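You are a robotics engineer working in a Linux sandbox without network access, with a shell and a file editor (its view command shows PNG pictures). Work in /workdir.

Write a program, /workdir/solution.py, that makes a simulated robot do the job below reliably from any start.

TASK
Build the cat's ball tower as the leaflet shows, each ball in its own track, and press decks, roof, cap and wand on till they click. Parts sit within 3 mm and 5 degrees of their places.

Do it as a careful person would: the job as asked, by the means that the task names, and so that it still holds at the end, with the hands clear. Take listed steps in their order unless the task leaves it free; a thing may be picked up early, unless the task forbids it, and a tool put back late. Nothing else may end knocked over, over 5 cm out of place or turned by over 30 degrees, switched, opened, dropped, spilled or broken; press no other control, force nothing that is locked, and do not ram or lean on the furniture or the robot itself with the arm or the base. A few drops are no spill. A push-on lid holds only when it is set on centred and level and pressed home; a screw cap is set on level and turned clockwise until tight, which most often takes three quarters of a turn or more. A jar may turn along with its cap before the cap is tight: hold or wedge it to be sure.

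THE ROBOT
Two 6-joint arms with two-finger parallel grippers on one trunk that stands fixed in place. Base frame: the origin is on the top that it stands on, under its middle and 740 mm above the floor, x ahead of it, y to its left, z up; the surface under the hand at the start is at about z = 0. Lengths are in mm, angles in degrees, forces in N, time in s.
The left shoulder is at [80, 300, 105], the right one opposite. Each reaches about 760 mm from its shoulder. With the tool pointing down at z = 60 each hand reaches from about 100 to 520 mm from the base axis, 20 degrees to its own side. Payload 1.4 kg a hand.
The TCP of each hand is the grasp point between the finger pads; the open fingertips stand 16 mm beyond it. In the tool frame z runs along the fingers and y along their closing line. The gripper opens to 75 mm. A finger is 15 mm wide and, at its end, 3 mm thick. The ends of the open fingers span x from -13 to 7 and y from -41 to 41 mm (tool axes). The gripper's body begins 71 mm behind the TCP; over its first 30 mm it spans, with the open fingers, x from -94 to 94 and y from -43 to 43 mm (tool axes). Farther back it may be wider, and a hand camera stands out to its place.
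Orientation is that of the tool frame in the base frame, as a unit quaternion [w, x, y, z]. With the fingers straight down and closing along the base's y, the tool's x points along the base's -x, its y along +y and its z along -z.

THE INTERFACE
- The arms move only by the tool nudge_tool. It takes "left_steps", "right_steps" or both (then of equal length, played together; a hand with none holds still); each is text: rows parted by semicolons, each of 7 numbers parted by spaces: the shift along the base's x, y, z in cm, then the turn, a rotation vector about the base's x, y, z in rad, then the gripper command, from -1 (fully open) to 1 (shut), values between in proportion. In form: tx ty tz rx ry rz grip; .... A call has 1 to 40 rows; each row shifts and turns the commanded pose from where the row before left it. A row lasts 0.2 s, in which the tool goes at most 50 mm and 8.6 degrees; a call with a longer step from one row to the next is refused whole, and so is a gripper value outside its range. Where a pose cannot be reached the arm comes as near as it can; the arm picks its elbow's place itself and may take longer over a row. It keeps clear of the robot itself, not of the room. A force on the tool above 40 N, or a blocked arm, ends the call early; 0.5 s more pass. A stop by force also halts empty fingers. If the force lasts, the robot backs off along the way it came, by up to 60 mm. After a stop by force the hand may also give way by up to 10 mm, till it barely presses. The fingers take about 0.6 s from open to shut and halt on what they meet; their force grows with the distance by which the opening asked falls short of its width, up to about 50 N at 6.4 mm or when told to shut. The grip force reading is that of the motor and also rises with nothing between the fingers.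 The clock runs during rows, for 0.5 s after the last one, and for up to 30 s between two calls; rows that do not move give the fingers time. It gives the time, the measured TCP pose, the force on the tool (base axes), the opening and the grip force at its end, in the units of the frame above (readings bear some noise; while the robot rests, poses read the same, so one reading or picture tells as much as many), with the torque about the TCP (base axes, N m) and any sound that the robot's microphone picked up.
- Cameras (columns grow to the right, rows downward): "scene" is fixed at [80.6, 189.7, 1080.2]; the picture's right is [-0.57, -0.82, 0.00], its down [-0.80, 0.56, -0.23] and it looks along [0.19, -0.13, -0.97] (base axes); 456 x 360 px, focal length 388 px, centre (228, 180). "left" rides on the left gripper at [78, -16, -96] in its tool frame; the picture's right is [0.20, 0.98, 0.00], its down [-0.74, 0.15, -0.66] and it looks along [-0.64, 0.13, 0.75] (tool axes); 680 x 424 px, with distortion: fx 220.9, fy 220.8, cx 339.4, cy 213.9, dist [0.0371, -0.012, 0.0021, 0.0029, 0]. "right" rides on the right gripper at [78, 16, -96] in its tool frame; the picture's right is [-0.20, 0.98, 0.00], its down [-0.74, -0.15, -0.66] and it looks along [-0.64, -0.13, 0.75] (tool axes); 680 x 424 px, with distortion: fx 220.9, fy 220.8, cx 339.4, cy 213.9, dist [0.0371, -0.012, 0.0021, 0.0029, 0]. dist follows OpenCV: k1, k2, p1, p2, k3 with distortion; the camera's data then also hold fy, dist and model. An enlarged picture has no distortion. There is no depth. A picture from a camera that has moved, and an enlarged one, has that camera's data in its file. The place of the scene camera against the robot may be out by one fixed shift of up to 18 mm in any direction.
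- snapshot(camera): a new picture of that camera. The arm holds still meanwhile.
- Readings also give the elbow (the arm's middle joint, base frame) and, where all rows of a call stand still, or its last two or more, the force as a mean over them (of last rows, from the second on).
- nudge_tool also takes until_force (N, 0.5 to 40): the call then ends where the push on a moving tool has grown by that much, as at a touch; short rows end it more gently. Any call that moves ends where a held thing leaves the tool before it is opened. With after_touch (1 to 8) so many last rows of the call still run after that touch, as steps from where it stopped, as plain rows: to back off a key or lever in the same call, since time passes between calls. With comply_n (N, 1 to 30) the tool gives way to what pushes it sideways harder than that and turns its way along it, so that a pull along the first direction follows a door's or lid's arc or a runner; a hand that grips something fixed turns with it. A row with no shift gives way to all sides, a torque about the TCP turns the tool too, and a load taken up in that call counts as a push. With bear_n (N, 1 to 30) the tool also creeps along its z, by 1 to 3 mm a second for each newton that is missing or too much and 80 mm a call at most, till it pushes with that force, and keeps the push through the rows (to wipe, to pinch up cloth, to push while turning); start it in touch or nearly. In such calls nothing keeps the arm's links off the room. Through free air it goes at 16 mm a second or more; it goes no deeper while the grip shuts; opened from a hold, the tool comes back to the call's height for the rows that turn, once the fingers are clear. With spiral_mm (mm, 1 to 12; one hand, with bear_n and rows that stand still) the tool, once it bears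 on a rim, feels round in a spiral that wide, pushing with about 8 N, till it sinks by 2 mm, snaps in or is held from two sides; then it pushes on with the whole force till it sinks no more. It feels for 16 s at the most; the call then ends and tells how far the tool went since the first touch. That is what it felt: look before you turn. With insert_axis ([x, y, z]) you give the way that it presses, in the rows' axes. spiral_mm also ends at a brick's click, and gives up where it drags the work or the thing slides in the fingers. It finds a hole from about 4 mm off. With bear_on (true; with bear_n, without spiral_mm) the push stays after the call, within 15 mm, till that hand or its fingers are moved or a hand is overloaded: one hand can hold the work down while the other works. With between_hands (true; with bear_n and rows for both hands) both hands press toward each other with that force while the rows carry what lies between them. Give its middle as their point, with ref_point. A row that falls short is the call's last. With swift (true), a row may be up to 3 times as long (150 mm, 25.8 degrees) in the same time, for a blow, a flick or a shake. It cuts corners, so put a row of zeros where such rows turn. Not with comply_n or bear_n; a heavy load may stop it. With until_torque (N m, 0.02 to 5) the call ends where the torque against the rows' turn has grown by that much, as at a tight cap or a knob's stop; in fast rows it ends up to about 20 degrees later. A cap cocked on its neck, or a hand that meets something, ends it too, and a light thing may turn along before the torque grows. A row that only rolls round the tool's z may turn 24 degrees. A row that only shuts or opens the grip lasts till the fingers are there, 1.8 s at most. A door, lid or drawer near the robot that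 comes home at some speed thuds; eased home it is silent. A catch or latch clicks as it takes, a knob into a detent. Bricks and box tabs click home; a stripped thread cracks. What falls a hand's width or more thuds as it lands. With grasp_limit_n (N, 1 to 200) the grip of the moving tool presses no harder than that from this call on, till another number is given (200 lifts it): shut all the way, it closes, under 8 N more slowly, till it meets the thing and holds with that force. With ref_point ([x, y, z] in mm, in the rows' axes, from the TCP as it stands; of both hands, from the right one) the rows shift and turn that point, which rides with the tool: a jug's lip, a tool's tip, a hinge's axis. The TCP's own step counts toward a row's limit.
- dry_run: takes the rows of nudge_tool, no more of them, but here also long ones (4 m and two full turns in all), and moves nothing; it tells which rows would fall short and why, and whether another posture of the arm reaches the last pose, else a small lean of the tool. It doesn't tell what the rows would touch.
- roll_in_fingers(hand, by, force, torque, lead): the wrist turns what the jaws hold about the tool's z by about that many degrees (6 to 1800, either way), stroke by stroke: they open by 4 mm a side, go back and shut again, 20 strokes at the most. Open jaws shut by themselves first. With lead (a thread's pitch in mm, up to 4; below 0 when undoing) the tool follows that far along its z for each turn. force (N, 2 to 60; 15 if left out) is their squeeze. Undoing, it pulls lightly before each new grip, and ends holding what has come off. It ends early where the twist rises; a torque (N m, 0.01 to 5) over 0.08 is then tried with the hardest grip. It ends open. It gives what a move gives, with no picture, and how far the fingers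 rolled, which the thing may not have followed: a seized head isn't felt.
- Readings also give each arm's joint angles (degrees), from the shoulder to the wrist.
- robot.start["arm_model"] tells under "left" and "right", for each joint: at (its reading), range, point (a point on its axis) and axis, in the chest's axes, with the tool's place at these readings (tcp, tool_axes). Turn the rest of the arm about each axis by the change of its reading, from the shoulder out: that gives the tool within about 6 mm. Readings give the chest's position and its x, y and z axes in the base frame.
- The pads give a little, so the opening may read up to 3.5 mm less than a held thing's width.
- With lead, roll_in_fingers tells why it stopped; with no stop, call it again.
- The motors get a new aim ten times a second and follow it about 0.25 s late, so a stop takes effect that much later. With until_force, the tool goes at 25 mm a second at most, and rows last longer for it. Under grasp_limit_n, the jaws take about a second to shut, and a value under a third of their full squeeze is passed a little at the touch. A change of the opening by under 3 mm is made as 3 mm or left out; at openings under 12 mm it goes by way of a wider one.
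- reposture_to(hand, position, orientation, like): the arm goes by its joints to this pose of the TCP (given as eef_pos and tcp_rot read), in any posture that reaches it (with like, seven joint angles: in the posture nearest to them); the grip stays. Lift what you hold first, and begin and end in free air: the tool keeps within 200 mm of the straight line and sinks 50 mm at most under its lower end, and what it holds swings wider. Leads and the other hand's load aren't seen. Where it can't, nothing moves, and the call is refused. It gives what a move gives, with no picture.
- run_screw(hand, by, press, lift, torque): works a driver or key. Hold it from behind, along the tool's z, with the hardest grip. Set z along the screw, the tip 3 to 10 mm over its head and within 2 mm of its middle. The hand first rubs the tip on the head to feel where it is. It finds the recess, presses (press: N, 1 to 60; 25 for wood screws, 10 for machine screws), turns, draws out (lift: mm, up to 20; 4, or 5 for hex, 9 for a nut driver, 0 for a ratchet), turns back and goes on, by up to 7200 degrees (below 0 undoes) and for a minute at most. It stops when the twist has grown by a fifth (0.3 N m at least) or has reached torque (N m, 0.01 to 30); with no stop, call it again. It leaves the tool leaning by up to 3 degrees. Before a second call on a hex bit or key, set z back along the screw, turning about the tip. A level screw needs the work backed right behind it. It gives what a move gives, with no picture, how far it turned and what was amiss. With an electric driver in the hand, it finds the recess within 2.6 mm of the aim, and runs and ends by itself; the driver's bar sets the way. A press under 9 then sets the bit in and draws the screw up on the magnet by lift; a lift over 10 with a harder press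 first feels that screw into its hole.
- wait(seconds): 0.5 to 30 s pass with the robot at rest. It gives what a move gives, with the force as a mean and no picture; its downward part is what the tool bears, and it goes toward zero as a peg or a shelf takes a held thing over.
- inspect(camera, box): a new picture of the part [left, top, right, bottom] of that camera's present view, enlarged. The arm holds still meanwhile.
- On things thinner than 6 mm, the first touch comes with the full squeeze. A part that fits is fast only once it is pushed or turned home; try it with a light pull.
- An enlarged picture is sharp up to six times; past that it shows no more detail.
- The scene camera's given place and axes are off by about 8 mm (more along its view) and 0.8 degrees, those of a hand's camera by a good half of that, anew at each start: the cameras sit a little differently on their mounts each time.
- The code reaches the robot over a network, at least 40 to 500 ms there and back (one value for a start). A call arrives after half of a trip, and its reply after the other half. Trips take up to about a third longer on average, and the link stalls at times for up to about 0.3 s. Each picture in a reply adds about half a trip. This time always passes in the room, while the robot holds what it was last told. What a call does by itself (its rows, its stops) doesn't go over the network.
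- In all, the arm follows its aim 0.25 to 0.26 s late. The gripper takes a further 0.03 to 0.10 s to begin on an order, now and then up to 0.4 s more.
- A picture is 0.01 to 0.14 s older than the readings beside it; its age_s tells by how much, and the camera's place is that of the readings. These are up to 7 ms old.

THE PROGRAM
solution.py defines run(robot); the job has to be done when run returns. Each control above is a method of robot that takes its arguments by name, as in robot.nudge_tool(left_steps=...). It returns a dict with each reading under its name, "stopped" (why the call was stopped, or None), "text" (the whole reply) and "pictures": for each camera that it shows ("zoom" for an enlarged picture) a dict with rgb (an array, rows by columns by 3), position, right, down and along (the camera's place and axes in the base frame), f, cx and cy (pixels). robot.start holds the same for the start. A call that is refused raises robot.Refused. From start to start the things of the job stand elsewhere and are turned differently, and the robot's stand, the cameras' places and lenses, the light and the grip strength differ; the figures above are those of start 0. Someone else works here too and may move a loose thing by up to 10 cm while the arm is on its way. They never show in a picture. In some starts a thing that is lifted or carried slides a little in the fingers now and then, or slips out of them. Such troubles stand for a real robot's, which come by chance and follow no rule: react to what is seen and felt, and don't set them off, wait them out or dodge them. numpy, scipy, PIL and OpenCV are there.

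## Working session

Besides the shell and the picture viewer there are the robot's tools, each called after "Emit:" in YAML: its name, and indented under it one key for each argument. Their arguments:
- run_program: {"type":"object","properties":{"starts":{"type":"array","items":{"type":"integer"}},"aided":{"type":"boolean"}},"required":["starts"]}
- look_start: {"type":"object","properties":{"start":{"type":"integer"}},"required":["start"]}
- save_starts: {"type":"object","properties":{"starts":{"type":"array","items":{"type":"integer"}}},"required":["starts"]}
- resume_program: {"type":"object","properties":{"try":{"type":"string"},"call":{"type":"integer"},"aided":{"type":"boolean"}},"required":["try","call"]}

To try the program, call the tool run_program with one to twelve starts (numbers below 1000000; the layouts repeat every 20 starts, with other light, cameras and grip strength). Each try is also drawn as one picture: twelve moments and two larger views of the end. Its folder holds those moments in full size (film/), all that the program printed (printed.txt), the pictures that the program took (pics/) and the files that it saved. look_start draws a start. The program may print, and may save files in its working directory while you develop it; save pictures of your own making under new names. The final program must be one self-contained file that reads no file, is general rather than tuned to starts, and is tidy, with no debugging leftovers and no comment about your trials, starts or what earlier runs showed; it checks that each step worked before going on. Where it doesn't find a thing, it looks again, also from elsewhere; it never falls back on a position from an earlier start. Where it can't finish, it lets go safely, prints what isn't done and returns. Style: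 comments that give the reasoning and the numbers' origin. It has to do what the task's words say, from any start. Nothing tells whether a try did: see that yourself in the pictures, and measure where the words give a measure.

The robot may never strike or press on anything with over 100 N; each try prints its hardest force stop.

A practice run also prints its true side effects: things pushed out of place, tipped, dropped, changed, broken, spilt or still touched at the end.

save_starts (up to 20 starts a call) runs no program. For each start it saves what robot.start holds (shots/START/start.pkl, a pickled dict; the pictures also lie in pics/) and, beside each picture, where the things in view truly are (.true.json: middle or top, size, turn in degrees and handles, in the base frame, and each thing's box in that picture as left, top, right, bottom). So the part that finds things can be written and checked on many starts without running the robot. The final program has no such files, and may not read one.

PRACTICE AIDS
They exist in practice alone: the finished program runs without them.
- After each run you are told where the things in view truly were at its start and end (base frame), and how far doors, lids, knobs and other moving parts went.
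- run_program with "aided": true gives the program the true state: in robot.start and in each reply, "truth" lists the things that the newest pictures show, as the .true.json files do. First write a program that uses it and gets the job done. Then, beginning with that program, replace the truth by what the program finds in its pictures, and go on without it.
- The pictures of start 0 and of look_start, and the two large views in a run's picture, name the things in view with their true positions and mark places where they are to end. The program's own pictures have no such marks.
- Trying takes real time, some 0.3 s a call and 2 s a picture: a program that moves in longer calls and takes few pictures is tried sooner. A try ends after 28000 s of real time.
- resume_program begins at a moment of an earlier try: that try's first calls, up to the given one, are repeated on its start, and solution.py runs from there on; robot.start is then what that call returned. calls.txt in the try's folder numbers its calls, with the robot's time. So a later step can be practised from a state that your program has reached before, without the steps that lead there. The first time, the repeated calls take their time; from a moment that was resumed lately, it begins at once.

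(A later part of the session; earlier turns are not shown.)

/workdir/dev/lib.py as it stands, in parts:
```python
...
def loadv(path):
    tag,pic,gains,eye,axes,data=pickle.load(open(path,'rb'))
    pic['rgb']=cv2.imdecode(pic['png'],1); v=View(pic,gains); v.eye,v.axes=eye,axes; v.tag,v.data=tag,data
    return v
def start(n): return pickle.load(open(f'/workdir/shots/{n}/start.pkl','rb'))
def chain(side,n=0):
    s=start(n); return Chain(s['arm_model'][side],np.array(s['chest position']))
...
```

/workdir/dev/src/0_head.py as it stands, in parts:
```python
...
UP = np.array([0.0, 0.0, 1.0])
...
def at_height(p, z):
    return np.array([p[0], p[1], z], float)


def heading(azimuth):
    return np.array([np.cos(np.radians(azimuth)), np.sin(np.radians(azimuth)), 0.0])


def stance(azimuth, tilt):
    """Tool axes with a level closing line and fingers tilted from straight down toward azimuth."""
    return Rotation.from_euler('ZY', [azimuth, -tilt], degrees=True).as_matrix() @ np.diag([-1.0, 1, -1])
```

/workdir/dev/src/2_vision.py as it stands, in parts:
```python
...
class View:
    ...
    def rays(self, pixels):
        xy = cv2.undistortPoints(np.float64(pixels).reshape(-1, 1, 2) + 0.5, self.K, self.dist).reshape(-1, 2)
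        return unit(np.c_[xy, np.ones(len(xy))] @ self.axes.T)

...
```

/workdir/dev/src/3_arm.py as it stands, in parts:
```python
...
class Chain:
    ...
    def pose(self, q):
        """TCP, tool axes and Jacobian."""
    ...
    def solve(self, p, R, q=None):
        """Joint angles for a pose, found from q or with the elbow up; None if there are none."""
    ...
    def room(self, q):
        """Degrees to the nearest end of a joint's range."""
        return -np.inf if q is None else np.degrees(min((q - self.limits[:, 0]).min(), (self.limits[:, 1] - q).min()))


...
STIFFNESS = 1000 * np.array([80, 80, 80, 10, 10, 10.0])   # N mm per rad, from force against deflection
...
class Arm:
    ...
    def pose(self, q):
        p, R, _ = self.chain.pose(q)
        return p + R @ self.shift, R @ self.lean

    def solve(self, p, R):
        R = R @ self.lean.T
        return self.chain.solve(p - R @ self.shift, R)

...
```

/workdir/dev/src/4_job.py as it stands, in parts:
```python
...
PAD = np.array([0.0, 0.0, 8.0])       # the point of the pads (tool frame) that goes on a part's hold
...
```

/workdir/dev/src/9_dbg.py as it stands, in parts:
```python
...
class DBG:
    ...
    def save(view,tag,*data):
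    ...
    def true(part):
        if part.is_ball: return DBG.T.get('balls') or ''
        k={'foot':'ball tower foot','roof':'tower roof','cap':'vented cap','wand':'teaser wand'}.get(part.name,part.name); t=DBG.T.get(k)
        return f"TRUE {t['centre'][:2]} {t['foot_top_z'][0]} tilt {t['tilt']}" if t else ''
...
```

```bash
cd /workdir && cat dev/src/9_dbg.py dev/lib.py dev/mont.py; grep -v '^     \.' runs/012_start1/log.txt | tail -60 | cut -c1-220
```

```text
import pickle, os
np.set_printoptions(precision=1, suppress=True, linewidth=200)
class DBG:
    log=[]; n=0; f=None; on=True
    @staticmethod
    def say(*a):
        if DBG.f is None: DBG.f=open('log.txt','w')
        print(*[round(float(x),2) if isinstance(x,(float,np.floating)) else x for x in a],file=DBG.f,flush=True)
    @staticmethod
    def edges(view,px,good): view.marks=getattr(view,'marks',[])+[(px,good)]
    @staticmethod
    def save(view,tag,*data):
        if not DBG.on: return
        os.makedirs('v',exist_ok=True); DBG.n+=1
        im=np.ascontiguousarray(view.picture['rgb'][...,::-1]).copy()
        for px,good in getattr(view,'marks',[])[1::2]:
            for q,g in zip(px,good): cv2.circle(im,tuple(int(v) for v in np.round(q)),1,(0,255,255) if g else (0,0,255),-1) if not g else im.__setitem__((int(round(q[1])),int(round(q[0]))),(0,255,255))
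        cv2.putText(im,f'{DBG.n} {tag}',(5,15),0,.5,(255,255,255),3); cv2.putText(im,f'{DBG.n} {tag}',(5,15),0,.5,(0,0,0),1)
        cv2.imwrite(f'v/{DBG.n:03d}.jpg',im,[1,92])
        pic={k:v for k,v in view.picture.items() if k!='rgb'}; pic['png']=cv2.imencode('.jpg',view.picture['rgb'],[1,98,cv2.IMWRITE_JPEG_SAMPLING_FACTOR,cv2.IMWRITE_JPEG_SAMPLING_FACTOR_444])[1]
        pickle.dump((tag,pic,view.gains,view.eye,view.axes,[(d.p,d.axis) if isinstance(d,Fit) else d for d in data]),open(f'v/{DBG.n:03d}.pkl','wb'))
        return f'[v{DBG.n}]'
    @staticmethod
    def call(arm,rows,kw):
        r=arm.reading; h=arm.side
        extra=[l for l in r['text'].split('\n') if not any(l.startswith(k) for k in ('clock','left_','right_','chest','left joints allow','right joints allow'))]
        DBG.log.append(dict(side=h,t=r['clock'],aim_p=arm.aim_p.copy(),aim_R=arm.aim_R.copy(),p=arm.read_p,R=arm.read_R,q=arm.q,F=r[h+'_contact_force'],M=r[h+'_wrist_torque'],n=len(rows)))
        DBG.say('     .',r['clock'],h[0],len(rows),arm.p,'e',arm.read_p-arm.aim_p,np.degrees(rotvec(arm.read_R@arm.aim_R.T)),'F',np.array(r[h+'_contact_force']),'w',arm.width,r['stopped'] or '',*extra)
    T={}
    @staticmethod
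    def truth(reply):
        if DBG.n<2: DBG.say('keys',list(reply.keys()))
        for t in reply.get('truth') or []:
            if t['name']!='track ball': DBG.T[t['name']]=t
        DBG.T['balls']=[t['centre'] for t in reply.get('truth') or [] if t['name']=='track ball']
    @staticmethod
    def true(part):
        if part.is_ball: return DBG.T.get('balls') or ''
        k={'foot':'ball tower foot','roof':'tower roof','cap':'vented cap','wand':'teaser wand'}.get(part.name,part.name); t=DBG.T.get(k)
        return f"TRUE {t['centre'][:2]} {t['foot_top_z'][0]} tilt {t['tilt']}" if t else ''
    @staticmethod
    def end(): pickle.dump(DBG.log,open('calls.pkl','wb'))
import glob,pickle,sys,os
for f in sorted(glob.glob('/workdir/dev/src/*.py')): exec(compile(open(f).read(),f,'exec'))
DBG.say=staticmethod(lambda *a: print(*[round(float(x),2) if isinstance(x,(float,np.floating)) else x for x in a]))
def loadv(path):
    tag,pic,gains,eye,axes,data=pickle.load(open(path,'rb'))
    pic['rgb']=cv2.imdecode(pic['png'],1); v=View(pic,gains); v.eye,v.axes=eye,axes; v.tag,v.data=tag,data
    return v
def start(n): return pickle.load(open(f'/workdir/shots/{n}/start.pkl','rb'))
def chain(side,n=0):
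    s=start(n); return Chain(s['arm_model'][side],np.array(s['chest position']))
def show(v,name):
    im=np.ascontiguousarray(v.picture['rgb'][...,::-1]).copy()
    for px,good in getattr(v,'marks',[])[-4:]:
        for q,g in zip(px,good): cv2.circle(im,tuple(int(x) for x in np.round(q)),1,(0,255,255) if g else (0,0,255),-1)
    cv2.imwrite(name,im)
import sys
from PIL import Image
def mont(files,out,cols=2,w=760):
    ims=[Image.open(f).convert('RGB') if isinstance(f,str) else Image.fromarray(f) for f in files]
    ims=[i.resize((w,round(i.height*w/i.width)),Image.LANCZOS) for i in ims]
    h=max(i.height for i in ims); rows=(len(ims)+cols-1)//cols
    M=Image.new('RGB',(cols*w,rows*h))
    for k,i in enumerate(ims): M.paste(i,(k%cols*w,k//cols*h))
    M.save(out)
if __name__=='__main__': mont(sys.argv[3:],'/workdir/pics/a.png',int(sys.argv[1]),int(sys.argv[2]))
gauge catnip pot [-1.3 -1.3 28.8] [ 0.1 -0.2]
   sight right catnip pot [ 0.1 -0.1 18.7] [-1.   1.4] 0.94 0.9 surprise [-1.3 -0.8  0.3] TRUE [372.0, -54.0] 176.0 tilt 0 TRUE [372.0, -54.0] 0.0 tilt 0 [v115]
   sight left catnip pot [-0.1 -0.  18.9] [-0.9  1.3] 0.0 0.84 surprise [0. 0. 0.] TRUE [372.0, -54.0] 175.0 tilt 0 TRUE [372.0, -54.0] 0.0 tilt 0 [v116]
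gauge catnip pot [ 0.1 -0.1 18.7] [-1.   1.4]
   sight right catnip pot [-11.2  -4.3   3.1] [-0.5  2.3] 0.75 0.89 surprise [-11.1  -4.    2.6] TRUE [371.0, -55.0] 157.0 tilt 1 TRUE [372.0, -54.0] 0.0 tilt 0 [v117]
   sight left catnip pot [-11.2  -4.1   3.3] [-0.6  2.5] 0.0 0.82 surprise [0. 0. 0.] TRUE [371.0, -55.0] 157.0 tilt 1 TRUE [372.0, -54.0] 0.0 tilt 0 [v118]
gauge catnip pot [-11.2  -4.3   3.1] [-0.5  2.3]
   sight right catnip pot [-11.6  -3.9   3.2] [-0.   2.5] 0.73 0.91 surprise [-0.4  0.3  0.1] TRUE [371.0, -55.0] 157.0 tilt 1 TRUE [372.0, -54.0] 0.0 tilt 0 [v119]
   sight left catnip pot [-11.5  -4.    3.2] [-0.1  2.4] 0.0 0.81 surprise [0. 0. 0.] TRUE [371.0, -55.0] 157.0 tilt 1 TRUE [372.0, -54.0] 0.0 tilt 0 [v120]
gauge catnip pot [-11.6  -3.9   3.2] [-0.   2.5]
   sight left catnip pot [ 1.1 -1.6 -0.1] [-0.1 -0.4] 0.71 0.82 surprise [ 0.9 -1.3 -0. ] TRUE [372.0, -55.0] 157.0 tilt 0 TRUE [372.0, -54.0] 0.0 tilt 0 [v121]
===== cap right 35
tower left [ 3.6  9.5 -0.6] 0.08 0.86 TRUE [372.0, -54.0] 0.0 tilt 0 [v122]
see right cap [ 339.1 -249.5    3.7] [ 6.8  5.6 -0.3] 0.98 0.87 TRUE [338.0, -246.0] 4.0 tilt 0 [v123]
grasp cap tilt 35 offset 60 room 14.29 97
see right cap [ 331.8 -243.1    3.8] [-7.2  6.4 -0.2] 3.47 0.89 TRUE [338.0, -246.0] 4.0 tilt 0 [v124]
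see right cap [ 332.4 -243.8    3. ] [ 0.6 -0.7 -1. ] 3.48 0.87 TRUE [338.0, -246.0] 4.0 tilt 0 [v125]
load cap [ 0.7  1.4 -0.8] [-2.3 -1.5  1.6] pad [2.2 0.5 6.7] 0.77 TRUE [334.0, -245.0] 48.0 tilt 0 [v126]
load cap [-0.1  0.   0.2] [-0.  0.  0.] pad [2.  0.5 6.9] 0.79 TRUE [372.0, -47.0] 239.0 tilt 0 [v127]
tower right [ -2.3 -10.2   1. ] 0.1 0.91 TRUE [372.0, -54.0] 0.0 tilt 0 [v128]
   sight right cap [ 0.4  7.8 41.1] [-0.4 -0.1] 0.81 0.93 surprise [ 0.6  0.1 -0.3] TRUE [372.0, -47.0] 239.0 tilt 0 TRUE [372.0, -54.0] 0.0 tilt 0 [v129]
   sight left cap [ 1.7  6.1 40.9] [-0.6 -1. ] 0.56 0.9 surprise [ 3.  -1.2 -1.8] TRUE [372.0, -47.0] 239.0 tilt 0 TRUE [372.0, -54.0] 0.0 tilt 0 [v130]
gauge cap [ 0.2  7.5 41.3] [-0.3 -0.5]
   sight right cap [-5.3 -5.7 21.5] [-0.2 -0.2] 0.84 0.89 surprise [ 0.7  0.4 -0.2] TRUE [366.0, -60.0] 220.0 tilt 0 TRUE [372.0, -54.0] 0.0 tilt 0 [v131]
   sight left cap [-3.1 -9.1 20.9] [-0.6 -1.1] 0.57 0.89 surprise [ 2.3 -3.5 -0.7] TRUE [366.0, -60.0] 220.0 tilt 0 TRUE [372.0, -54.0] 0.0 tilt 0 [v132]
gauge cap [-5.7 -6.3 21.9] [-0.1 -0.5]
   sight right cap [-4.  -3.3 21.4] [-0.1  0.4] 0.85 0.91 surprise [-0.6 -0.4  0.3] TRUE [368.0, -58.0] 219.0 tilt 1 TRUE [372.0, -54.0] 0.0 tilt 0 [v133]
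   sight left cap [-4.4 -3.  21.6] [0.4 0.3] 0.57 0.88 surprise [-0.3  0.5  0.1] TRUE [368.0, -58.0] 219.0 tilt 1 TRUE [372.0, -54.0] 0.0 tilt 0 [v134]
gauge cap [-4.  -3.3 21.4] [0.1 0.1]
   sight right cap [-0.3  0.4 11.9] [-0.3  0.2] 0.87 0.92 surprise [ 0.2  0.  -0. ] TRUE [371.0, -54.0] 210.0 tilt 1 TRUE [372.0, -54.0] 0.0 tilt 0 [v135]
   sight left cap [ 0.8 -1.3 11.9] [-0.6 -0.3] 0.59 0.89 surprise [ 1.1 -1.6 -0.1] TRUE [371.0, -54.0] 210.0 tilt 1 TRUE [372.0, -54.0] 0.0 tilt 0 [v136]
gauge cap [-0.6  0.  12.3] [-0.2  0.1]
   sight right cap [-1.3 -0.8 11.4] [ 0.4 -0. ] 0.84 0.88 surprise [ 0.5  0.5 -0.3] TRUE [370.0, -56.0] 210.0 tilt 1 TRUE [372.0, -54.0] 0.0 tilt 0 [v137]
   sight left cap [-0.8 -2.6 11.5] [-0.  -0.6] 0.59 0.89 surprise [ 0.6 -1.7  0.1] TRUE [370.0, -56.0] 209.0 tilt 1 TRUE [372.0, -54.0] 0.0 tilt 0 [v138]
gauge cap [-2.  -1.4 11.9] [ 0.4 -0.2]
   sight right cap [-0.8 -0.3  2.1] [-1.   1.8] 0.76 0.89 surprise [-1.6 -1.   0.6] TRUE [372.0, -54.0] 199.0 tilt 2 TRUE [372.0, -54.0] 0.0 tilt 0 [v139]
   sight left cap [ 3.8 -3.9  0.6] [8.6 7.1] 0.41 0.85 surprise [ 4.6 -3.3 -1.4] TRUE [372.0, -54.0] 199.0 tilt 2 TRUE [372.0, -54.0] 0.0 tilt 0 [v140]
gauge cap [ 0.  -0.4  2.1] [ 1.2 -0.3]
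   sight right cap [0.5 0.4 1.9] [-0.2  0.8] 0.78 0.85 surprise [-0. -0. -0.] TRUE [373.0, -53.0] 199.0 tilt 1 TRUE [372.0, -54.0] 0.0 tilt 0 [v141]
   sight left cap [ 6.8 -5.2  0.1] [6.7 6. ] 0.4 0.84 surprise [ 6.5 -5.4 -1.8] TRUE [373.0, -53.0] 199.0 tilt 1 TRUE [372.0, -54.0] 0.0 tilt 0 [v142]
gauge cap [1.2 0.1 2.3] [1.1 0.1]
   sight right cap [0.3 0.5 1.5] [-0.2  0.7] 0.79 0.88 surprise [ 0.1  0.2 -0.1] TRUE [373.0, -54.0] 199.0 tilt 1 TRUE [372.0, -54.0] 0.0 tilt 0 [v143]
   sight left cap [ 5.4 -4.2  0.2] [8.1 6.2] 0.42 0.83 surprise [ 5.4 -4.7 -1.5] TRUE [373.0, -54.0] 199.0 tilt 1 TRUE [372.0, -54.0] 0.0 tilt 0 [v144]
gauge cap [0.8 0.1 2. ] [ 1.5 -0.5]
   sight right cap [0.4 0.5 1.3] [-0.2  0.7] 0.79 0.88 surprise [ 0.1  0.  -0. ] TRUE [373.0, -53.0] 199.0 tilt 1 TRUE [372.0, -54.0] 0.0 tilt 0 [v145]
   sight left cap [ 7.3 -5.9 -0.7] [6.5 5.8] 0.43 0.84 surprise [ 6.8 -6.1 -1.9] TRUE [373.0, -53.0] 199.0 tilt 1 TRUE [372.0, -54.0] 0.0 tilt 0 [v146]
gauge cap [ 1.  -0.   1.8] [ 1. -0.]
   sight right cap [0.3 0.4 0.4] [-0.2  0.3] 0.76 0.92 surprise [0.3 0.2 0.1] TRUE [373.0, -54.0] 198.0 tilt 0 TRUE [372.0, -54.0] 0.0 tilt 0 [v147]
   sight left cap [ 8.2 -7.1 -1.8] [7.  5.7] 0.41 0.85 surprise [ 8.4 -7.9 -2.7] TRUE [373.0, -54.0] 198.0 tilt 0 TRUE [372.0, -54.0] 0.0 tilt 0 [v148]
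gauge cap [ 0.9 -0.3  1.1] [ 1.2 -0.5]
   sight right cap [0.1 0.1 0.5] [-0.5  0.4] 0.79 0.91 surprise [-0.1 -0.2  0.1] TRUE [372.0, -54.0] 198.0 tilt 0 TRUE [372.0, -54.0] 0.0 tilt 0 [v149]
   sight left cap [ 8.2 -7.1 -1.7] [6.6 5.9] 0.41 0.84 surprise [ 8.  -7.  -2.1] TRUE [372.0, -54.0] 198.0 tilt 0 TRUE [372.0, -54.0] 0.0 tilt 0 [v150]
gauge cap [ 1.  -0.4  1.1] [ 0.8 -0.2]
   sight left cap [-1.2  0.7  0.9] [-0.1 -0.4] 0.77 0.89 surprise [-1.2  0.6  1. ] TRUE [371.0, -54.0] 198.0 tilt 0 TRUE [372.0, -54.0] 0.0 tilt 0 [v151]
===== wand right 40
tower left [ 5.2 11.  -0.6] 0.42 0.84 TRUE [372.0, -54.0] 0.0 tilt 0 [v152]
see right wand [ 495.2 -432.4    1.1] [11.  18.4 -3.9] 1.59 0.84 TRUE [491.0, -433.0] 5.0 tilt 0 [v153]
grasp wand tilt 40 offset -40 room 12.31 122
see right wand [ 494.  -437.8    5.3] [-1.3 -5.3  0.3] 2.4 0.82 TRUE [491.0, -433.0] 5.0 tilt 0 [v154]
see right wand [ 495.1 -434.5    5.1] [1.1 3.2 0.1] 2.82 0.86 TRUE [491.0, -433.0] 5.0 tilt 0 [v155]
```

```bash
cd /workdir && python3 dev/mont.py 2 680 runs/012_start1/v/153.jpg runs/012_start1/v/154.jpg runs/012_start1/v/155.jpg runs/012_start1/v/152.jpg; tail -12 runs/012_start1/log.txt | cut -c1-200; ls runs/012_start1 runs/012_start1/film; cat shots/1/pics/000_scene.true.json | python3 -c "
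import json,sys
for t in json.load(sys.stdin): print(t)" | cut -c1-330
```

```text
     . 460.4 l 7 [290.7  37.  293.3] e [0.2 1.4 1.8] [-0.4 -0.6  0.1] F [-1.4  1.  -1.3] w 75.1 
tower left [ 5.2 11.  -0.6] 0.42 0.84 TRUE [372.0, -54.0] 0.0 tilt 0 [v152]
     . 466.8 r 27 [ 483.2 -449.8  164.1] e [-2.   1.2  1.4] [-0.1  0.  -0.3] F [-2.8  0.1 -1.1] w 74.5 
see right wand [ 495.2 -432.4    1.1] [11.  18.4 -3.9] 1.59 0.84 TRUE [491.0, -433.0] 5.0 tilt 0 [v153]
grasp wand tilt 40 offset -40 room 12.31 122
     . 471.1 r 17 [ 493.2 -427.6  138.6] e [-0.2  0.4 -5.9] [0.8 0.9 0.5] F [ 3.4 -0.6  2.1] w 74.5 
see right wand [ 494.  -437.8    5.3] [-1.3 -5.3  0.3] 2.4 0.82 TRUE [491.0, -433.0] 5.0 tilt 0 [v154]
     . 474.4 r 13 [ 492.1 -432.5   74.9] e [0.  0.8 0.5] [ 0.6 -0.3 -0. ] F [ 0.2 -0.5  0.4] w 74.5 
see right wand [ 495.1 -434.5    5.1] [1.1 3.2 0.1] 2.82 0.86 TRUE [491.0, -433.0] 5.0 tilt 0 [v155]
     . 475.8 r 2 [ 492.  -432.6   74.8] e [-0.1  0.7  0.5] [ 0.5 -0.3  0.1] F [-0.5  0.4  0.3] w 39.4 
     . 478.6 r 11 [ 492.  -431.    36.5] e [-0.4 -0.1  0.7] [ 0.6 -0.3 -0.2] F [ 0.2 -0.1  0.8] w 39.4 
     . 479.8 r 2 [ 492.  -431.1   36.5] e [-0.4 -0.2  0.7] [ 0.6 -0.3 -0.2] F [-1.3  0.   0.3] w 20.8 
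runs/012_start1:
calls.pkl
calls.txt
film
film.png
log.txt
pics
printed.txt
solution.py
v

runs/012_start1/film:
00_0s.png
01_22s.png
02_52s.png
03_73s.png
04_100s.png
05_131s.png
06_173s.png
07_216s.png
08_269s.png
09_322s.png
10_401s.png
11_480s.png
time_s
things
```

View /workdir/pics/a.png

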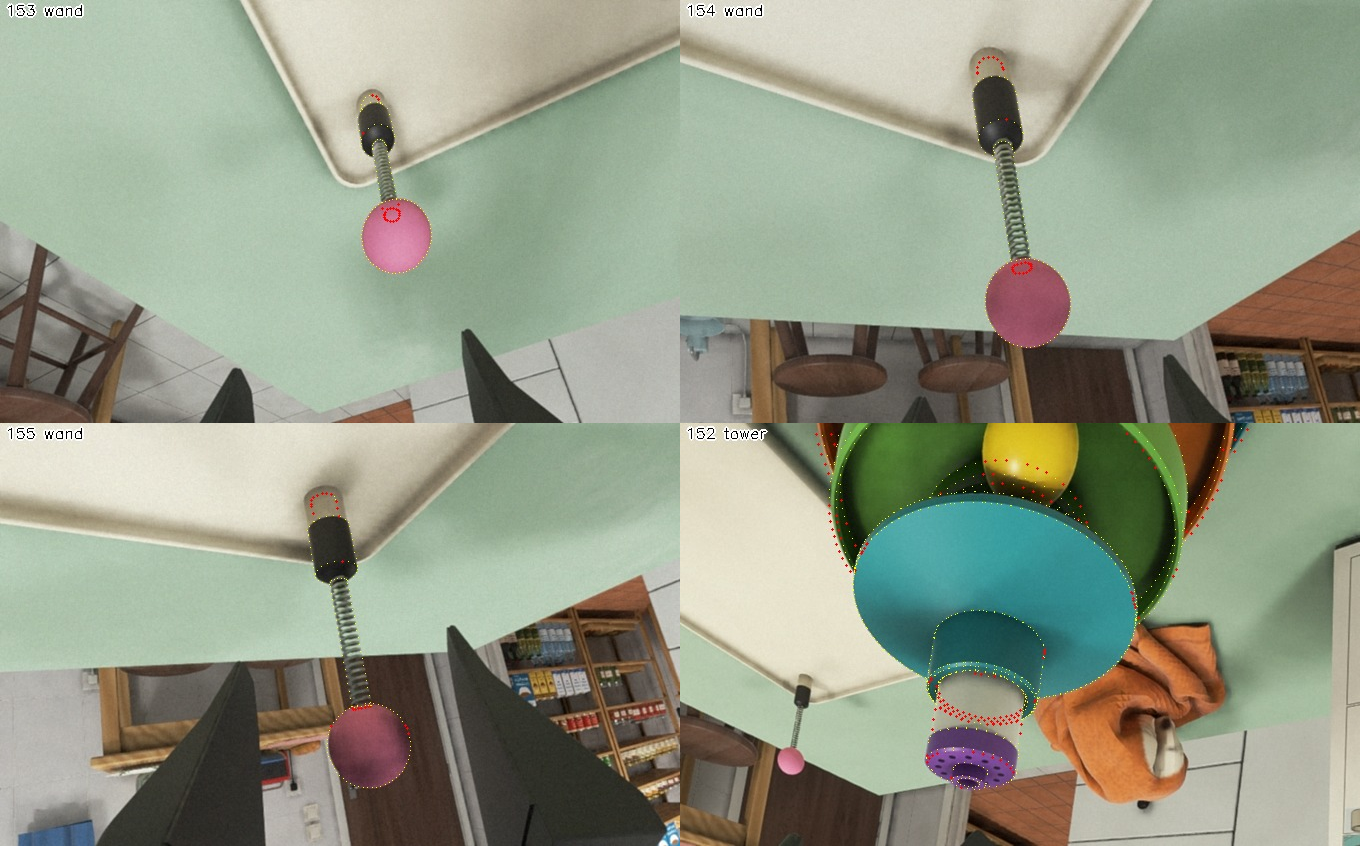

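```bash
cd /workdir && python3 - <<'E'
from PIL import Image
im=Image.open('runs/012_start1/film.png'); print(im.size)
im=Image.open('runs/012_start1/film/11_480s.png'); print(im.size)
import pickle,json
s=pickle.load(open('shots/1/start.pkl','rb')); print(s['arm_model']['right'])
for t in json.load(open('shots/1/pics/000_scene.true.json'))['things']: print(t)
E
ls pics runs/012_start1/pics | head -60
```

```text
(1280, 1000)
(640, 400)
{'at': [0.44, 25.72, 0.0, 73.63, 81.63, 89.28, 0.79], 'range': [[-148.0, 173.0], [-88.0, 118.0], [0.0, 0.0], [2.0, 175.0], [-88.0, 88.0], [2.0, 178.0], [-118.0, 118.0]], 'point': [[60.0, -300.0, -40.9], [80.0, -299.8, 0.0], [80.0, -299.8, 0.0], [194.6, -298.9, 237.9], [446.0, -297.0, 257.3], [484.3, -296.7, 182.6], [444.2, -296.6, 148.0]], 'axis': [[0.0, 0.0, 1.0], [-0.0077, 1.0, 0.0], [0.0, 0.0, 0.0], [-0.0077, 1.0, 0.0], [-0.0077, 1.0, 0.0], [-0.9998, -0.0077, 0.0171], [-0.0172, 0.0124, -0.9998]], 'slides': [False, False, False, False, False, False, False], 'tcp': [397.9, -294.7, 17.8], 'tool_axes': [[-0.9998, 0.0061, 0.0172], [0.0063, 0.9999, 0.0123], [-0.0172, 0.0124, -0.9998]]}
{'name': 'ball tower foot', 'centre': [372.0, -54.0, 30.0], 'size': [221.0, 221.0, 60.0], 'yaw': -92.0, 'tilt': 0, 'foot_top_z': [0.0, 60.0], 'box': [231, 104, 326, 197]}
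{'name': 'track ball', 'centre': [274.0, 274.0, 22.0], 'size': [35.0, 35.0, 35.0], 'yaw': -87.0, 'tilt': 0, 'foot_top_z': [4.0, 39.0], 'box': [127, 186, 143, 201]}
{'name': 'track ball', 'centre': [278.0, 204.0, 22.0], 'size': [35.0, 35.0, 35.0], 'yaw': -87.0, 'tilt': 0, 'foot_top_z': [4.0, 39.0], 'box': [158, 183, 174, 199]}
{'name': 'track ball', 'centre': [283.0, 134.0, 22.0], 'size': [35.0, 35.0, 35.0], 'yaw': -87.0, 'tilt': 0, 'foot_top_z': [4.0, 39.0], 'box': [189, 181, 205, 196]}
{'name': 'catnip pot', 'centre': [266.0, -239.0, 28.0], 'size': [41.0, 41.0, 48.0], 'yaw': -95.0, 'tilt': 0, 'foot_top_z': [4.0, 52.0], 'box': [352, 180, 376, 201]}
{'name': 'wide deck', 'centre': [431.0, 213.0, 33.0], 'size': [191.0, 191.0, 58.0], 'yaw': -87.0, 'tilt': 0, 'foot_top_z': [4.0, 62.0], 'box': [121, 89, 204, 168]}
{'name': 'narrow deck', 'centre': [447.0, -321.0, 33.0], 'size': [161.0, 161.0, 58.0], 'yaw': -95.0, 'tilt': 0, 'foot_top_z': [4.0, 62.0], 'box': [355, 88, 425, 149]}
{'name': 'tower roof', 'centre': [296.0, -370.0, 24.0], 'size': [130.0, 130.0, 40.0], 'yaw': -95.0, 'tilt': 0, 'foot_top_z': [4.0, 44.0], 'box': [388, 152, 442, 206]}
{'name': 'vented cap', 'centre': [338.0, -246.0, 16.0], 'size': [42.0, 42.0, 23.0], 'yaw': -95.0, 'tilt': 0, 'foot_top_z': [4.0, 27.0], 'box': [353, 152, 372, 171]}
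{'name': 'teaser wand', 'centre': [491.0, -433.0, 59.0], 'size': [28.0, 28.0, 108.0], 'yaw': -95.0, 'tilt': 0, 'foot_top_z': [5.0, 113.0]}
{'name': 'parts tray', 'centre': [380.0, -335.0, 9.0], 'size': [240.0, 310.0, 17.0], 'yaw': -95.0, 'tilt': 0, 'foot_top_z': [0.0, 17.0], 'box': [345, 79, 445, 211]}
{'name': 'parts tray', 'centre': [386.0, 210.0, 7.0], 'size': [240.0, 310.0, 13.0], 'yaw': -87.0, 'tilt': 0, 'foot_top_z': [0.0, 13.0], 'box': [113, 81, 220, 217]}
{'name': 'leaflet', 'centre': [664.0, 256.0, 133.0], 'size': [420.0, 193.0, 265.0], 'yaw': -90.0, 'tilt': 0, 'foot_top_z': [0.0, 265.0], 'box': [34, 0, 232, 77]}
{'name': 'orange t-shirt', 'centre': [673.0, -141.0, 32.0], 'corners': [[572.0, -90.0, 4.0], [720.0, -258.0, 8.0], [772.0, -175.0, 2.0], [602.0, -41.0, 4.0]], 'top_z': 111.0, 'own_corners': [[594.0, -145.0, 1.0], [666.0, -137.0, 1.0], [722.0, -239.0, 1.0], [618.0, -64.0, 1.0]], 'lies_open': 0.21, 'neck': [757.0, -164.0, 5.0], 'box': [268, 0, 353, 71]}
pics:
a.png
b.png
c.png
mont0.png
mont1.png

runs/012_start1/pics:
000_left.json
000_left.png
000_right.json
000_right.png
000_scene.json
000_scene.png
001_zoom.json
001_zoom.png
002_zoom.json
002_zoom.png
004_zoom.json
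004_zoom.png
005_left.json
005_left.png
006_zoom.json
006_zoom.png
007_zoom.json
007_zoom.png
008_zoom.json
008_zoom.png
010_zoom.json
010_zoom.png
011_zoom.json
011_zoom.png
012_zoom.json
012_zoom.png
013_zoom.json
013_zoom.png
015_zoom.json
015_zoom.png
016_right.json
016_right.png
017_zoom.json
017_zoom.png
018_zoom.json
018_zoom.png
020_zoom.json
020_zoom.png
021_zoom.json
021_zoom.png
024_zoom.json
024_zoom.png
025_zoom.json
025_zoom.png
027_zoom.json
027_zoom.png
031_zoom.json
031_zoom.png
033_zoom.json
033_zoom.png
039_zoom.json
039_zoom.png
```

View /workdir/runs/012_start1/film.png

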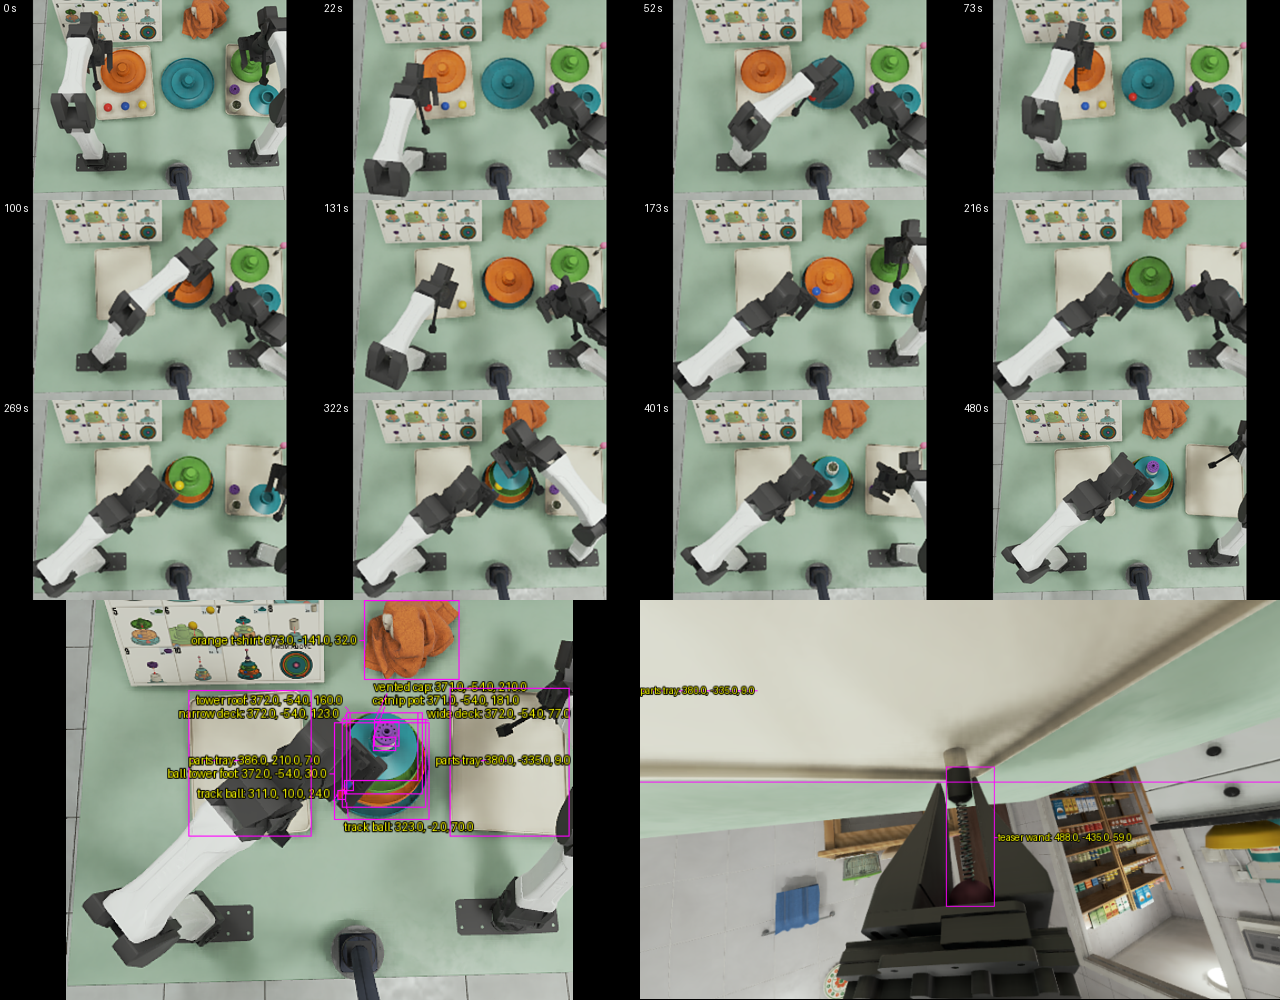

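```bash
cd /workdir && grep -n "sight" runs/012_start1/log.txt | awk '{print $3,$4,$5,$NF}' | tr '\n' ';' | cut -c1-1500; python3 - <<'E'
import sys; sys.path.insert(0,'dev')
from lib import *
import glob
# wide pictures of other runs that show the other hand
print(sorted(glob.glob('runs/005_start7/*'))[:20])
E
```

```text
right wide deck [v35];right wide deck [v36];right wide deck [v37];right wide deck [v38];right wide deck [v39];right wide deck [v40];right wide deck [v41];right wide deck [v42];right wide deck [v43];right wide deck [v44];left narrow deck [v62];left narrow deck [v63];left narrow deck [v64];left narrow deck [v65];left narrow deck [v66];left narrow deck [v67];left narrow deck [v68];left narrow deck [v69];left narrow deck [v70];left narrow deck [v71];left roof [ [v88];left roof [-6.4 [v89];left roof [-3.6 [v90];left roof [-1.7 [v91];left roof [-0.7 [v92];left roof [-0.3 [v93];left roof [-0.4 [v94];left roof [-0.3 [v95];left roof [-0.7 [v96];left roof [-0.9 [v97];left roof [-0.9 [v98];right catnip pot [v107];left catnip pot [v108];right catnip pot [v109];left catnip pot [v110];right catnip pot [v111];left catnip pot [v112];right catnip pot [v113];left catnip pot [v114];right catnip pot [v115];left catnip pot [v116];right catnip pot [v117];left catnip pot [v118];right catnip pot [v119];left catnip pot [v120];left catnip pot [v121];right cap [ [v129];left cap [ [v130];right cap [-5.3 [v131];left cap [-3.1 [v132];right cap [-4. [v133];left cap [-4.4 [v134];right cap [-0.3 [v135];left cap [ [v136];right cap [-1.3 [v137];left cap [-0.8 [v138];right cap [-0.8 [v139];left cap [ [v140];right cap [0.5 [v141];left cap [ [v142];right cap [0.3 [v143];left cap [ [v144];right cap [0.4 [v145];left cap [ [v146];right cap [0.3 [v147];left cap [ [v148];right cap [0.1 [v149];left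 cap [ [v150];left ca
['runs/005_start7/calls.txt', 'runs/005_start7/film', 'runs/005_start7/film.png', 'runs/005_start7/log.pkl', 'runs/005_start7/pics', 'runs/005_start7/printed.txt', 'runs/005_start7/solution.py']
```

```bash
cd /workdir && python3 dev/mont.py 2 680 runs/012_start1/v/{088,108,130,140}.jpg
```

```text
(no output)
```

View /workdir/pics/a.png

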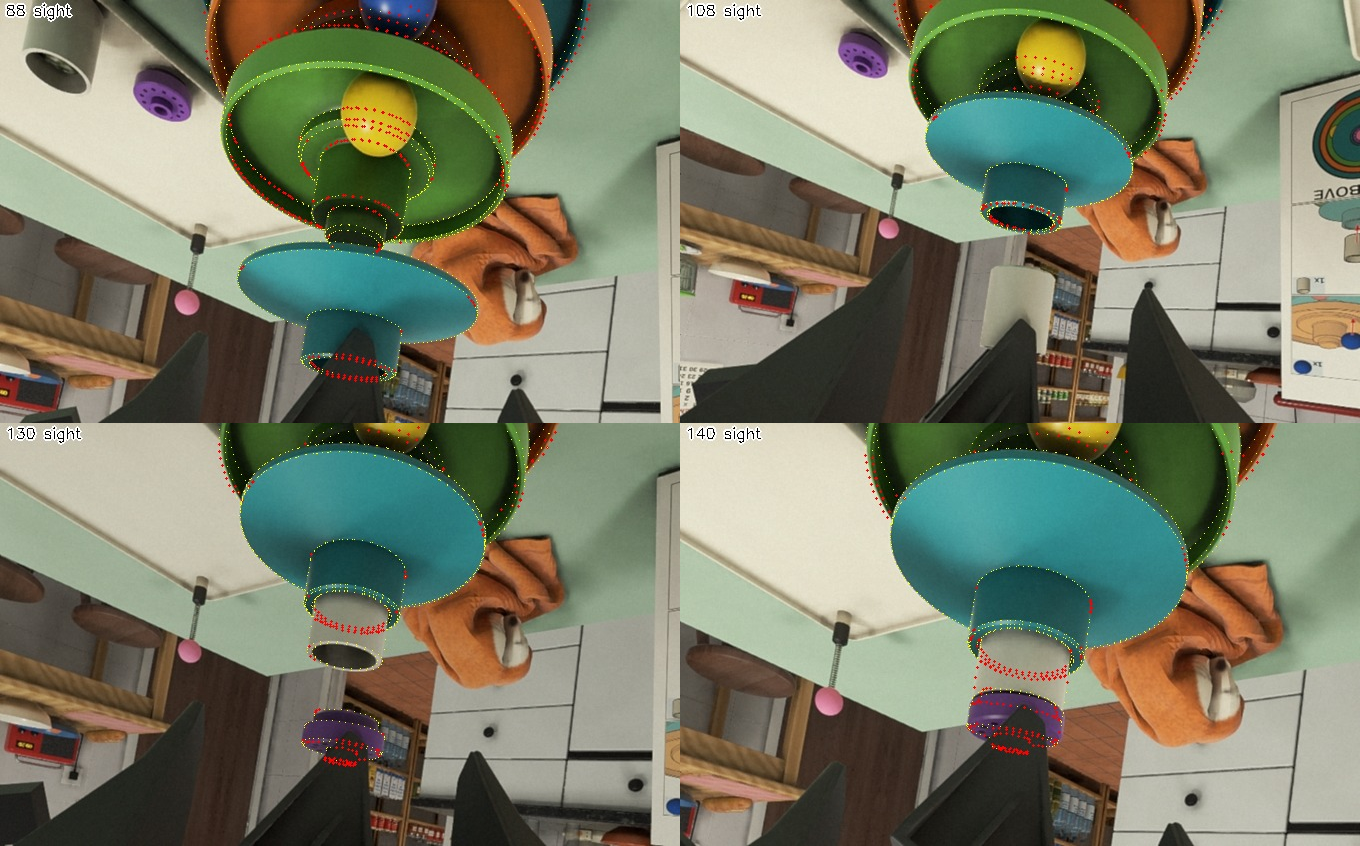

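```bash
cd /workdir && python3 - <<'E'
import sys; sys.path.insert(0,'dev')
from lib import *
for n,pts in ((140,[(1030,706),(1014,708),(1044,722),(1050,780),(1055,845),(890,830),(950,768),(1000,720)]),(130,[(348,733),(338,735),(362,745),(366,790),(370,845),(220,845),(280,790)]),(108,[(1022,320),(1034,330),(1036,380),(1036,420),(915,415),(965,370)])):
    v=loadv(f'runs/012_start1/v/{n}.pkl')
    (gp,ga),(tp,ta),nb=v.data
    ox,oy={140:(680,423),130:(0,423),108:(680,0)}[n]
    px=(np.array(pts)-[ox,oy])*v.w/680
    b=np.degrees(np.arctan2(246,312)); nrm=heading(b+90)
    c=tp+nrm*24
    r=v.rays(px); P=v.eye+r*(((c-v.eye)@nrm)/(r@nrm))[:,None]
    print(n,np.c_[(P-gp)@heading(b),(P-gp)[:,2]].round(1).tolist())
E
python3 - <<'E'
from PIL import Image
a=Image.open('/workdir/runs/012_start1/film.png').crop((860,720,1100,960)).resize((720,720),Image.LANCZOS)
b=Image.open('/workdir/runs/012_start1/pics/016_right.png'); c=Image.open('/workdir/runs/012_start1/pics/005_left.png')
M=Image.new('RGB',(1400,848)); M.paste(a,(0,0)); M.paste(b,(720,0)); M.paste(c,(720,424)); M.save('/workdir/pics/a.png')
E
```

```text
140 [[2.5, 12.3], [-3.8, 14.4], [9.0, 17.5], [14.7, 40.3], [20.4, 65.8], [-43.9, 70.6], [-25.2, 43.0], [-8.7, 20.4]]
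130 [[0.1, 10.0], [-4.5, 11.8], [7.7, 14.6], [12.7, 35.7], [18.3, 61.5], [-50.6, 70.6], [-27.8, 42.0]]
108 [[-1.9, 30.8], [5.7, 35.4], [10.6, 63.2], [13.6, 85.3], [-51.8, 89.4], [-29.4, 62.7]]
```

View /workdir/pics/a.png

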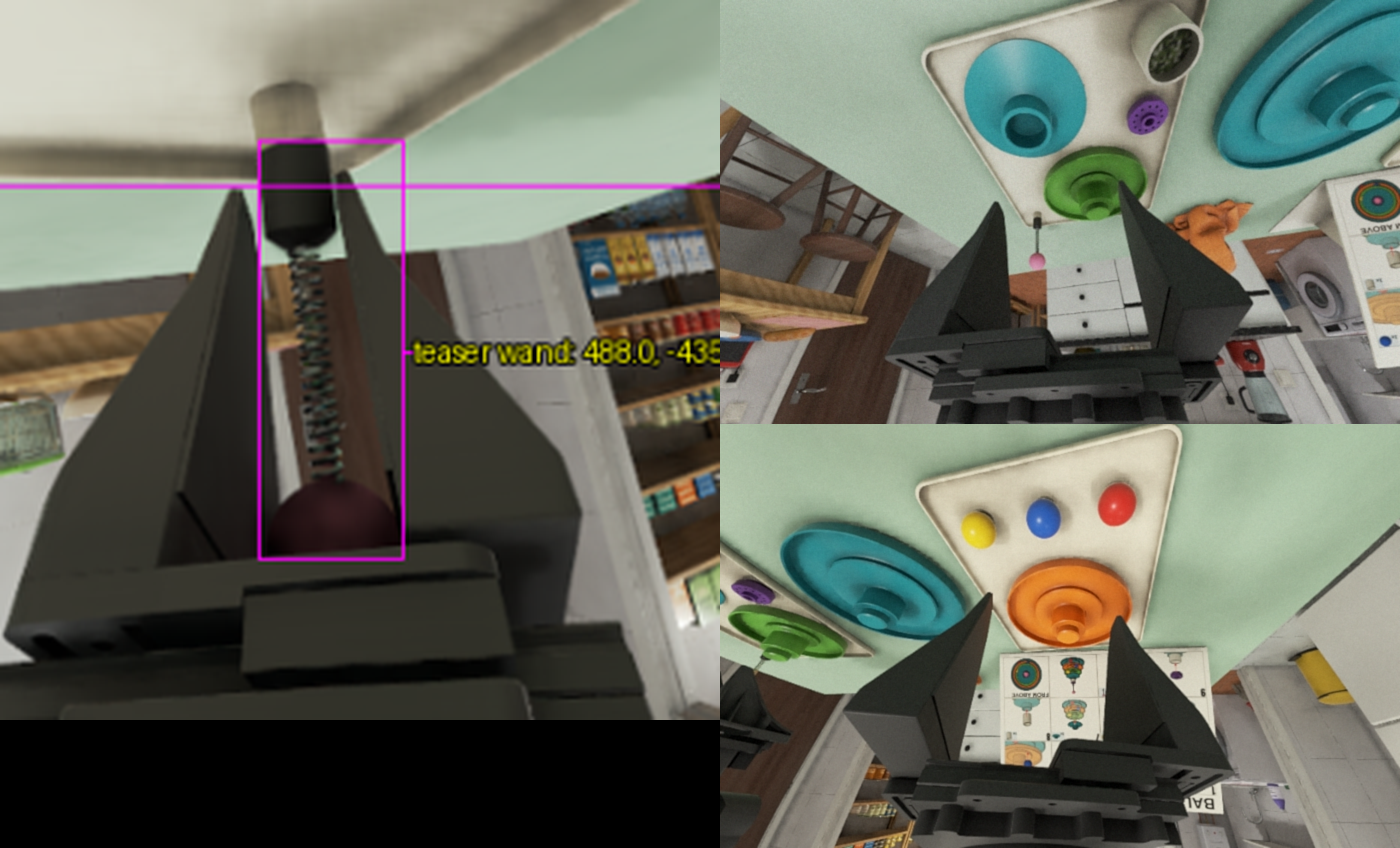

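```bash
cd /workdir && cat > /tmp/t.py <<'E'
import sys; sys.path.insert(0,'dev')
from lib import *
c=chain('right'); base=at_height(c.points[0],0)
def sol(r,z,tilt):
    R=stance(0,tilt); p=base+[r,0,z]-R@PAD
    return c.solve(p,R)
for hold,name in ((209+94,'ball'),(209+25,'sleeve')):
  for r in (326,400,482,540):
    out=[]
    for tilt in range(36,84,4):
        q0=sol(r,hold,tilt); q1=sol(r,hold+12+25,tilt)
        if q0 is None or q1 is None: continue
        p,R,J=c.pose(q0); F=-32*UP
        point=base+[r,0,209+94]
        lead=J.T@np.r_[F,np.cross(point-p,F)]/STIFFNESS
        out.append(f'{tilt}:{c.room(q1):.0f}/{c.room(q0+lead):.0f}/{np.degrees(lead[3]):.0f}')
    print(name,r,' '.join(out))
for r in (395,460,520):
    print('pick',r,' '.join(f'{t}:{min(c.room(sol(r,99,t)),c.room(sol(r,150,t))):.0f}' for t in range(36,84,4)))
E
python3 /tmp/t.py; tail -25 runs/012_start1/calls.txt | cut -c1-150; grep -n "snap\|heard" runs/012_start1/log.txt | cut -c1-200
```

```text
ball 326 36:-6/-13/20 40:3/-9/23 44:10/-6/26 48:16/-3/28 52:23/1/31 56:29/4/33 60:35/8/35 64:41/11/37 68:47/15/39 72:53/20/41 76:54/24/42 80:51/29/43
ball 400 44:6/-6/26 48:16/-1/28 52:24/4/31 56:32/8/33 60:39/13/35 64:46/17/37 68:53/22/39 72:60/27/41 76:67/32/42 80:66/38/43
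ball 482 52:2/0/31 56:23/7/33 60:35/13/35 64:45/19/37 68:53/25/39 72:60/30/41 76:67/37/42 80:73/43/43
ball 540 60:1/8/35 64:23/16/37 68:35/23/39 72:45/29/41 76:53/36/42 80:60/43/43
sleeve 326 36:16/5/20 40:22/7/23 44:28/10/26 48:33/13/28 52:38/15/31 56:44/18/33 60:49/22/35 64:55/25/37 68:54/29/39 72:51/31/41 76:46/26/42 80:42/21/43
sleeve 400 36:15/5/20 40:22/9/23 44:29/12/26 48:36/16/28 52:42/20/31 56:49/24/33 60:55/28/35 64:62/32/37 68:64/37/39 72:59/39/41 76:54/34/42 80:49/30/43
sleeve 482 40:9/3/23 44:23/9/26 48:32/14/28 52:41/19/31 56:49/24/33 60:56/30/35 64:64/35/37 68:71/40/39 72:73/46/41 76:68/48/42 80:63/44/43
sleeve 540 48:-4/8/28 52:22/15/31 56:34/21/33 60:44/27/35 64:52/33/37 68:60/39/39 72:66/45/41 76:72/52/42 80:75/57/43
pick 395 36:45 40:51 44:54 48:50 52:45 56:40 60:36 64:32 68:28 72:24 76:20 80:17
pick 460 36:43 40:50 44:57 48:63 52:59 56:54 60:50 64:45 68:41 72:37 76:34 80:31
pick 520 36:36 40:44 44:52 48:60 52:68 56:69 60:64 64:60 68:55 72:52 76:48 80:41
298 444.4 s inspect
299 444.9 s inspect
300 446.9 s nudge_tool
301 446.9 s inspect
302 447.4 s inspect
303 449.4 s nudge_tool
304 449.5 s inspect
305 449.9 s inspect
306 453.4 s nudge_tool
307 454.6 s nudge_tool
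308 456.7 s nudge_tool
309 457.9 s nudge_tool
310 458.0 s inspect
311 460.4 s nudge_tool
312 460.5 s inspect
313 466.8 s nudge_tool
314 466.8 s inspect
315 467.1 s dry_run
316 471.1 s nudge_tool
317 471.1 s inspect
318 474.4 s nudge_tool
319 474.5 s inspect
320 475.8 s nudge_tool
321 478.6 s nudge_tool
322 479.8 s nudge_tool
85:     . 98.3 l 5 [370.6 -41.9  85.9] e [ 26.7 -31.6  71.6] [-11.6  -9.8   0.2] F [-2.3  2.5 20.9] w 50.8  heard: snap
161:     . 200.7 r 4 [371.1 -63.5 132. ] e [24.8 20.2 55.7] [  8.7 -10.7   0.1] F [-3.4 -1.4 21. ] w 50.8  heard: snap
239:     . 312.3 r 5 [370.7 -66.  173.1] e [34.6 27.4 58.8] [ 11.2 -14.1  -0.3] F [-2.2  0.2 21.4] w 50.2  heard: snap
355:     . 446.9 r 5 [372.5 -63.5 212.7] e [44.1 32.5 64.3] [ 13.1 -17.2  -0.2] F [-0.7 -0.6 21.3] w 39.4  heard: snap
```

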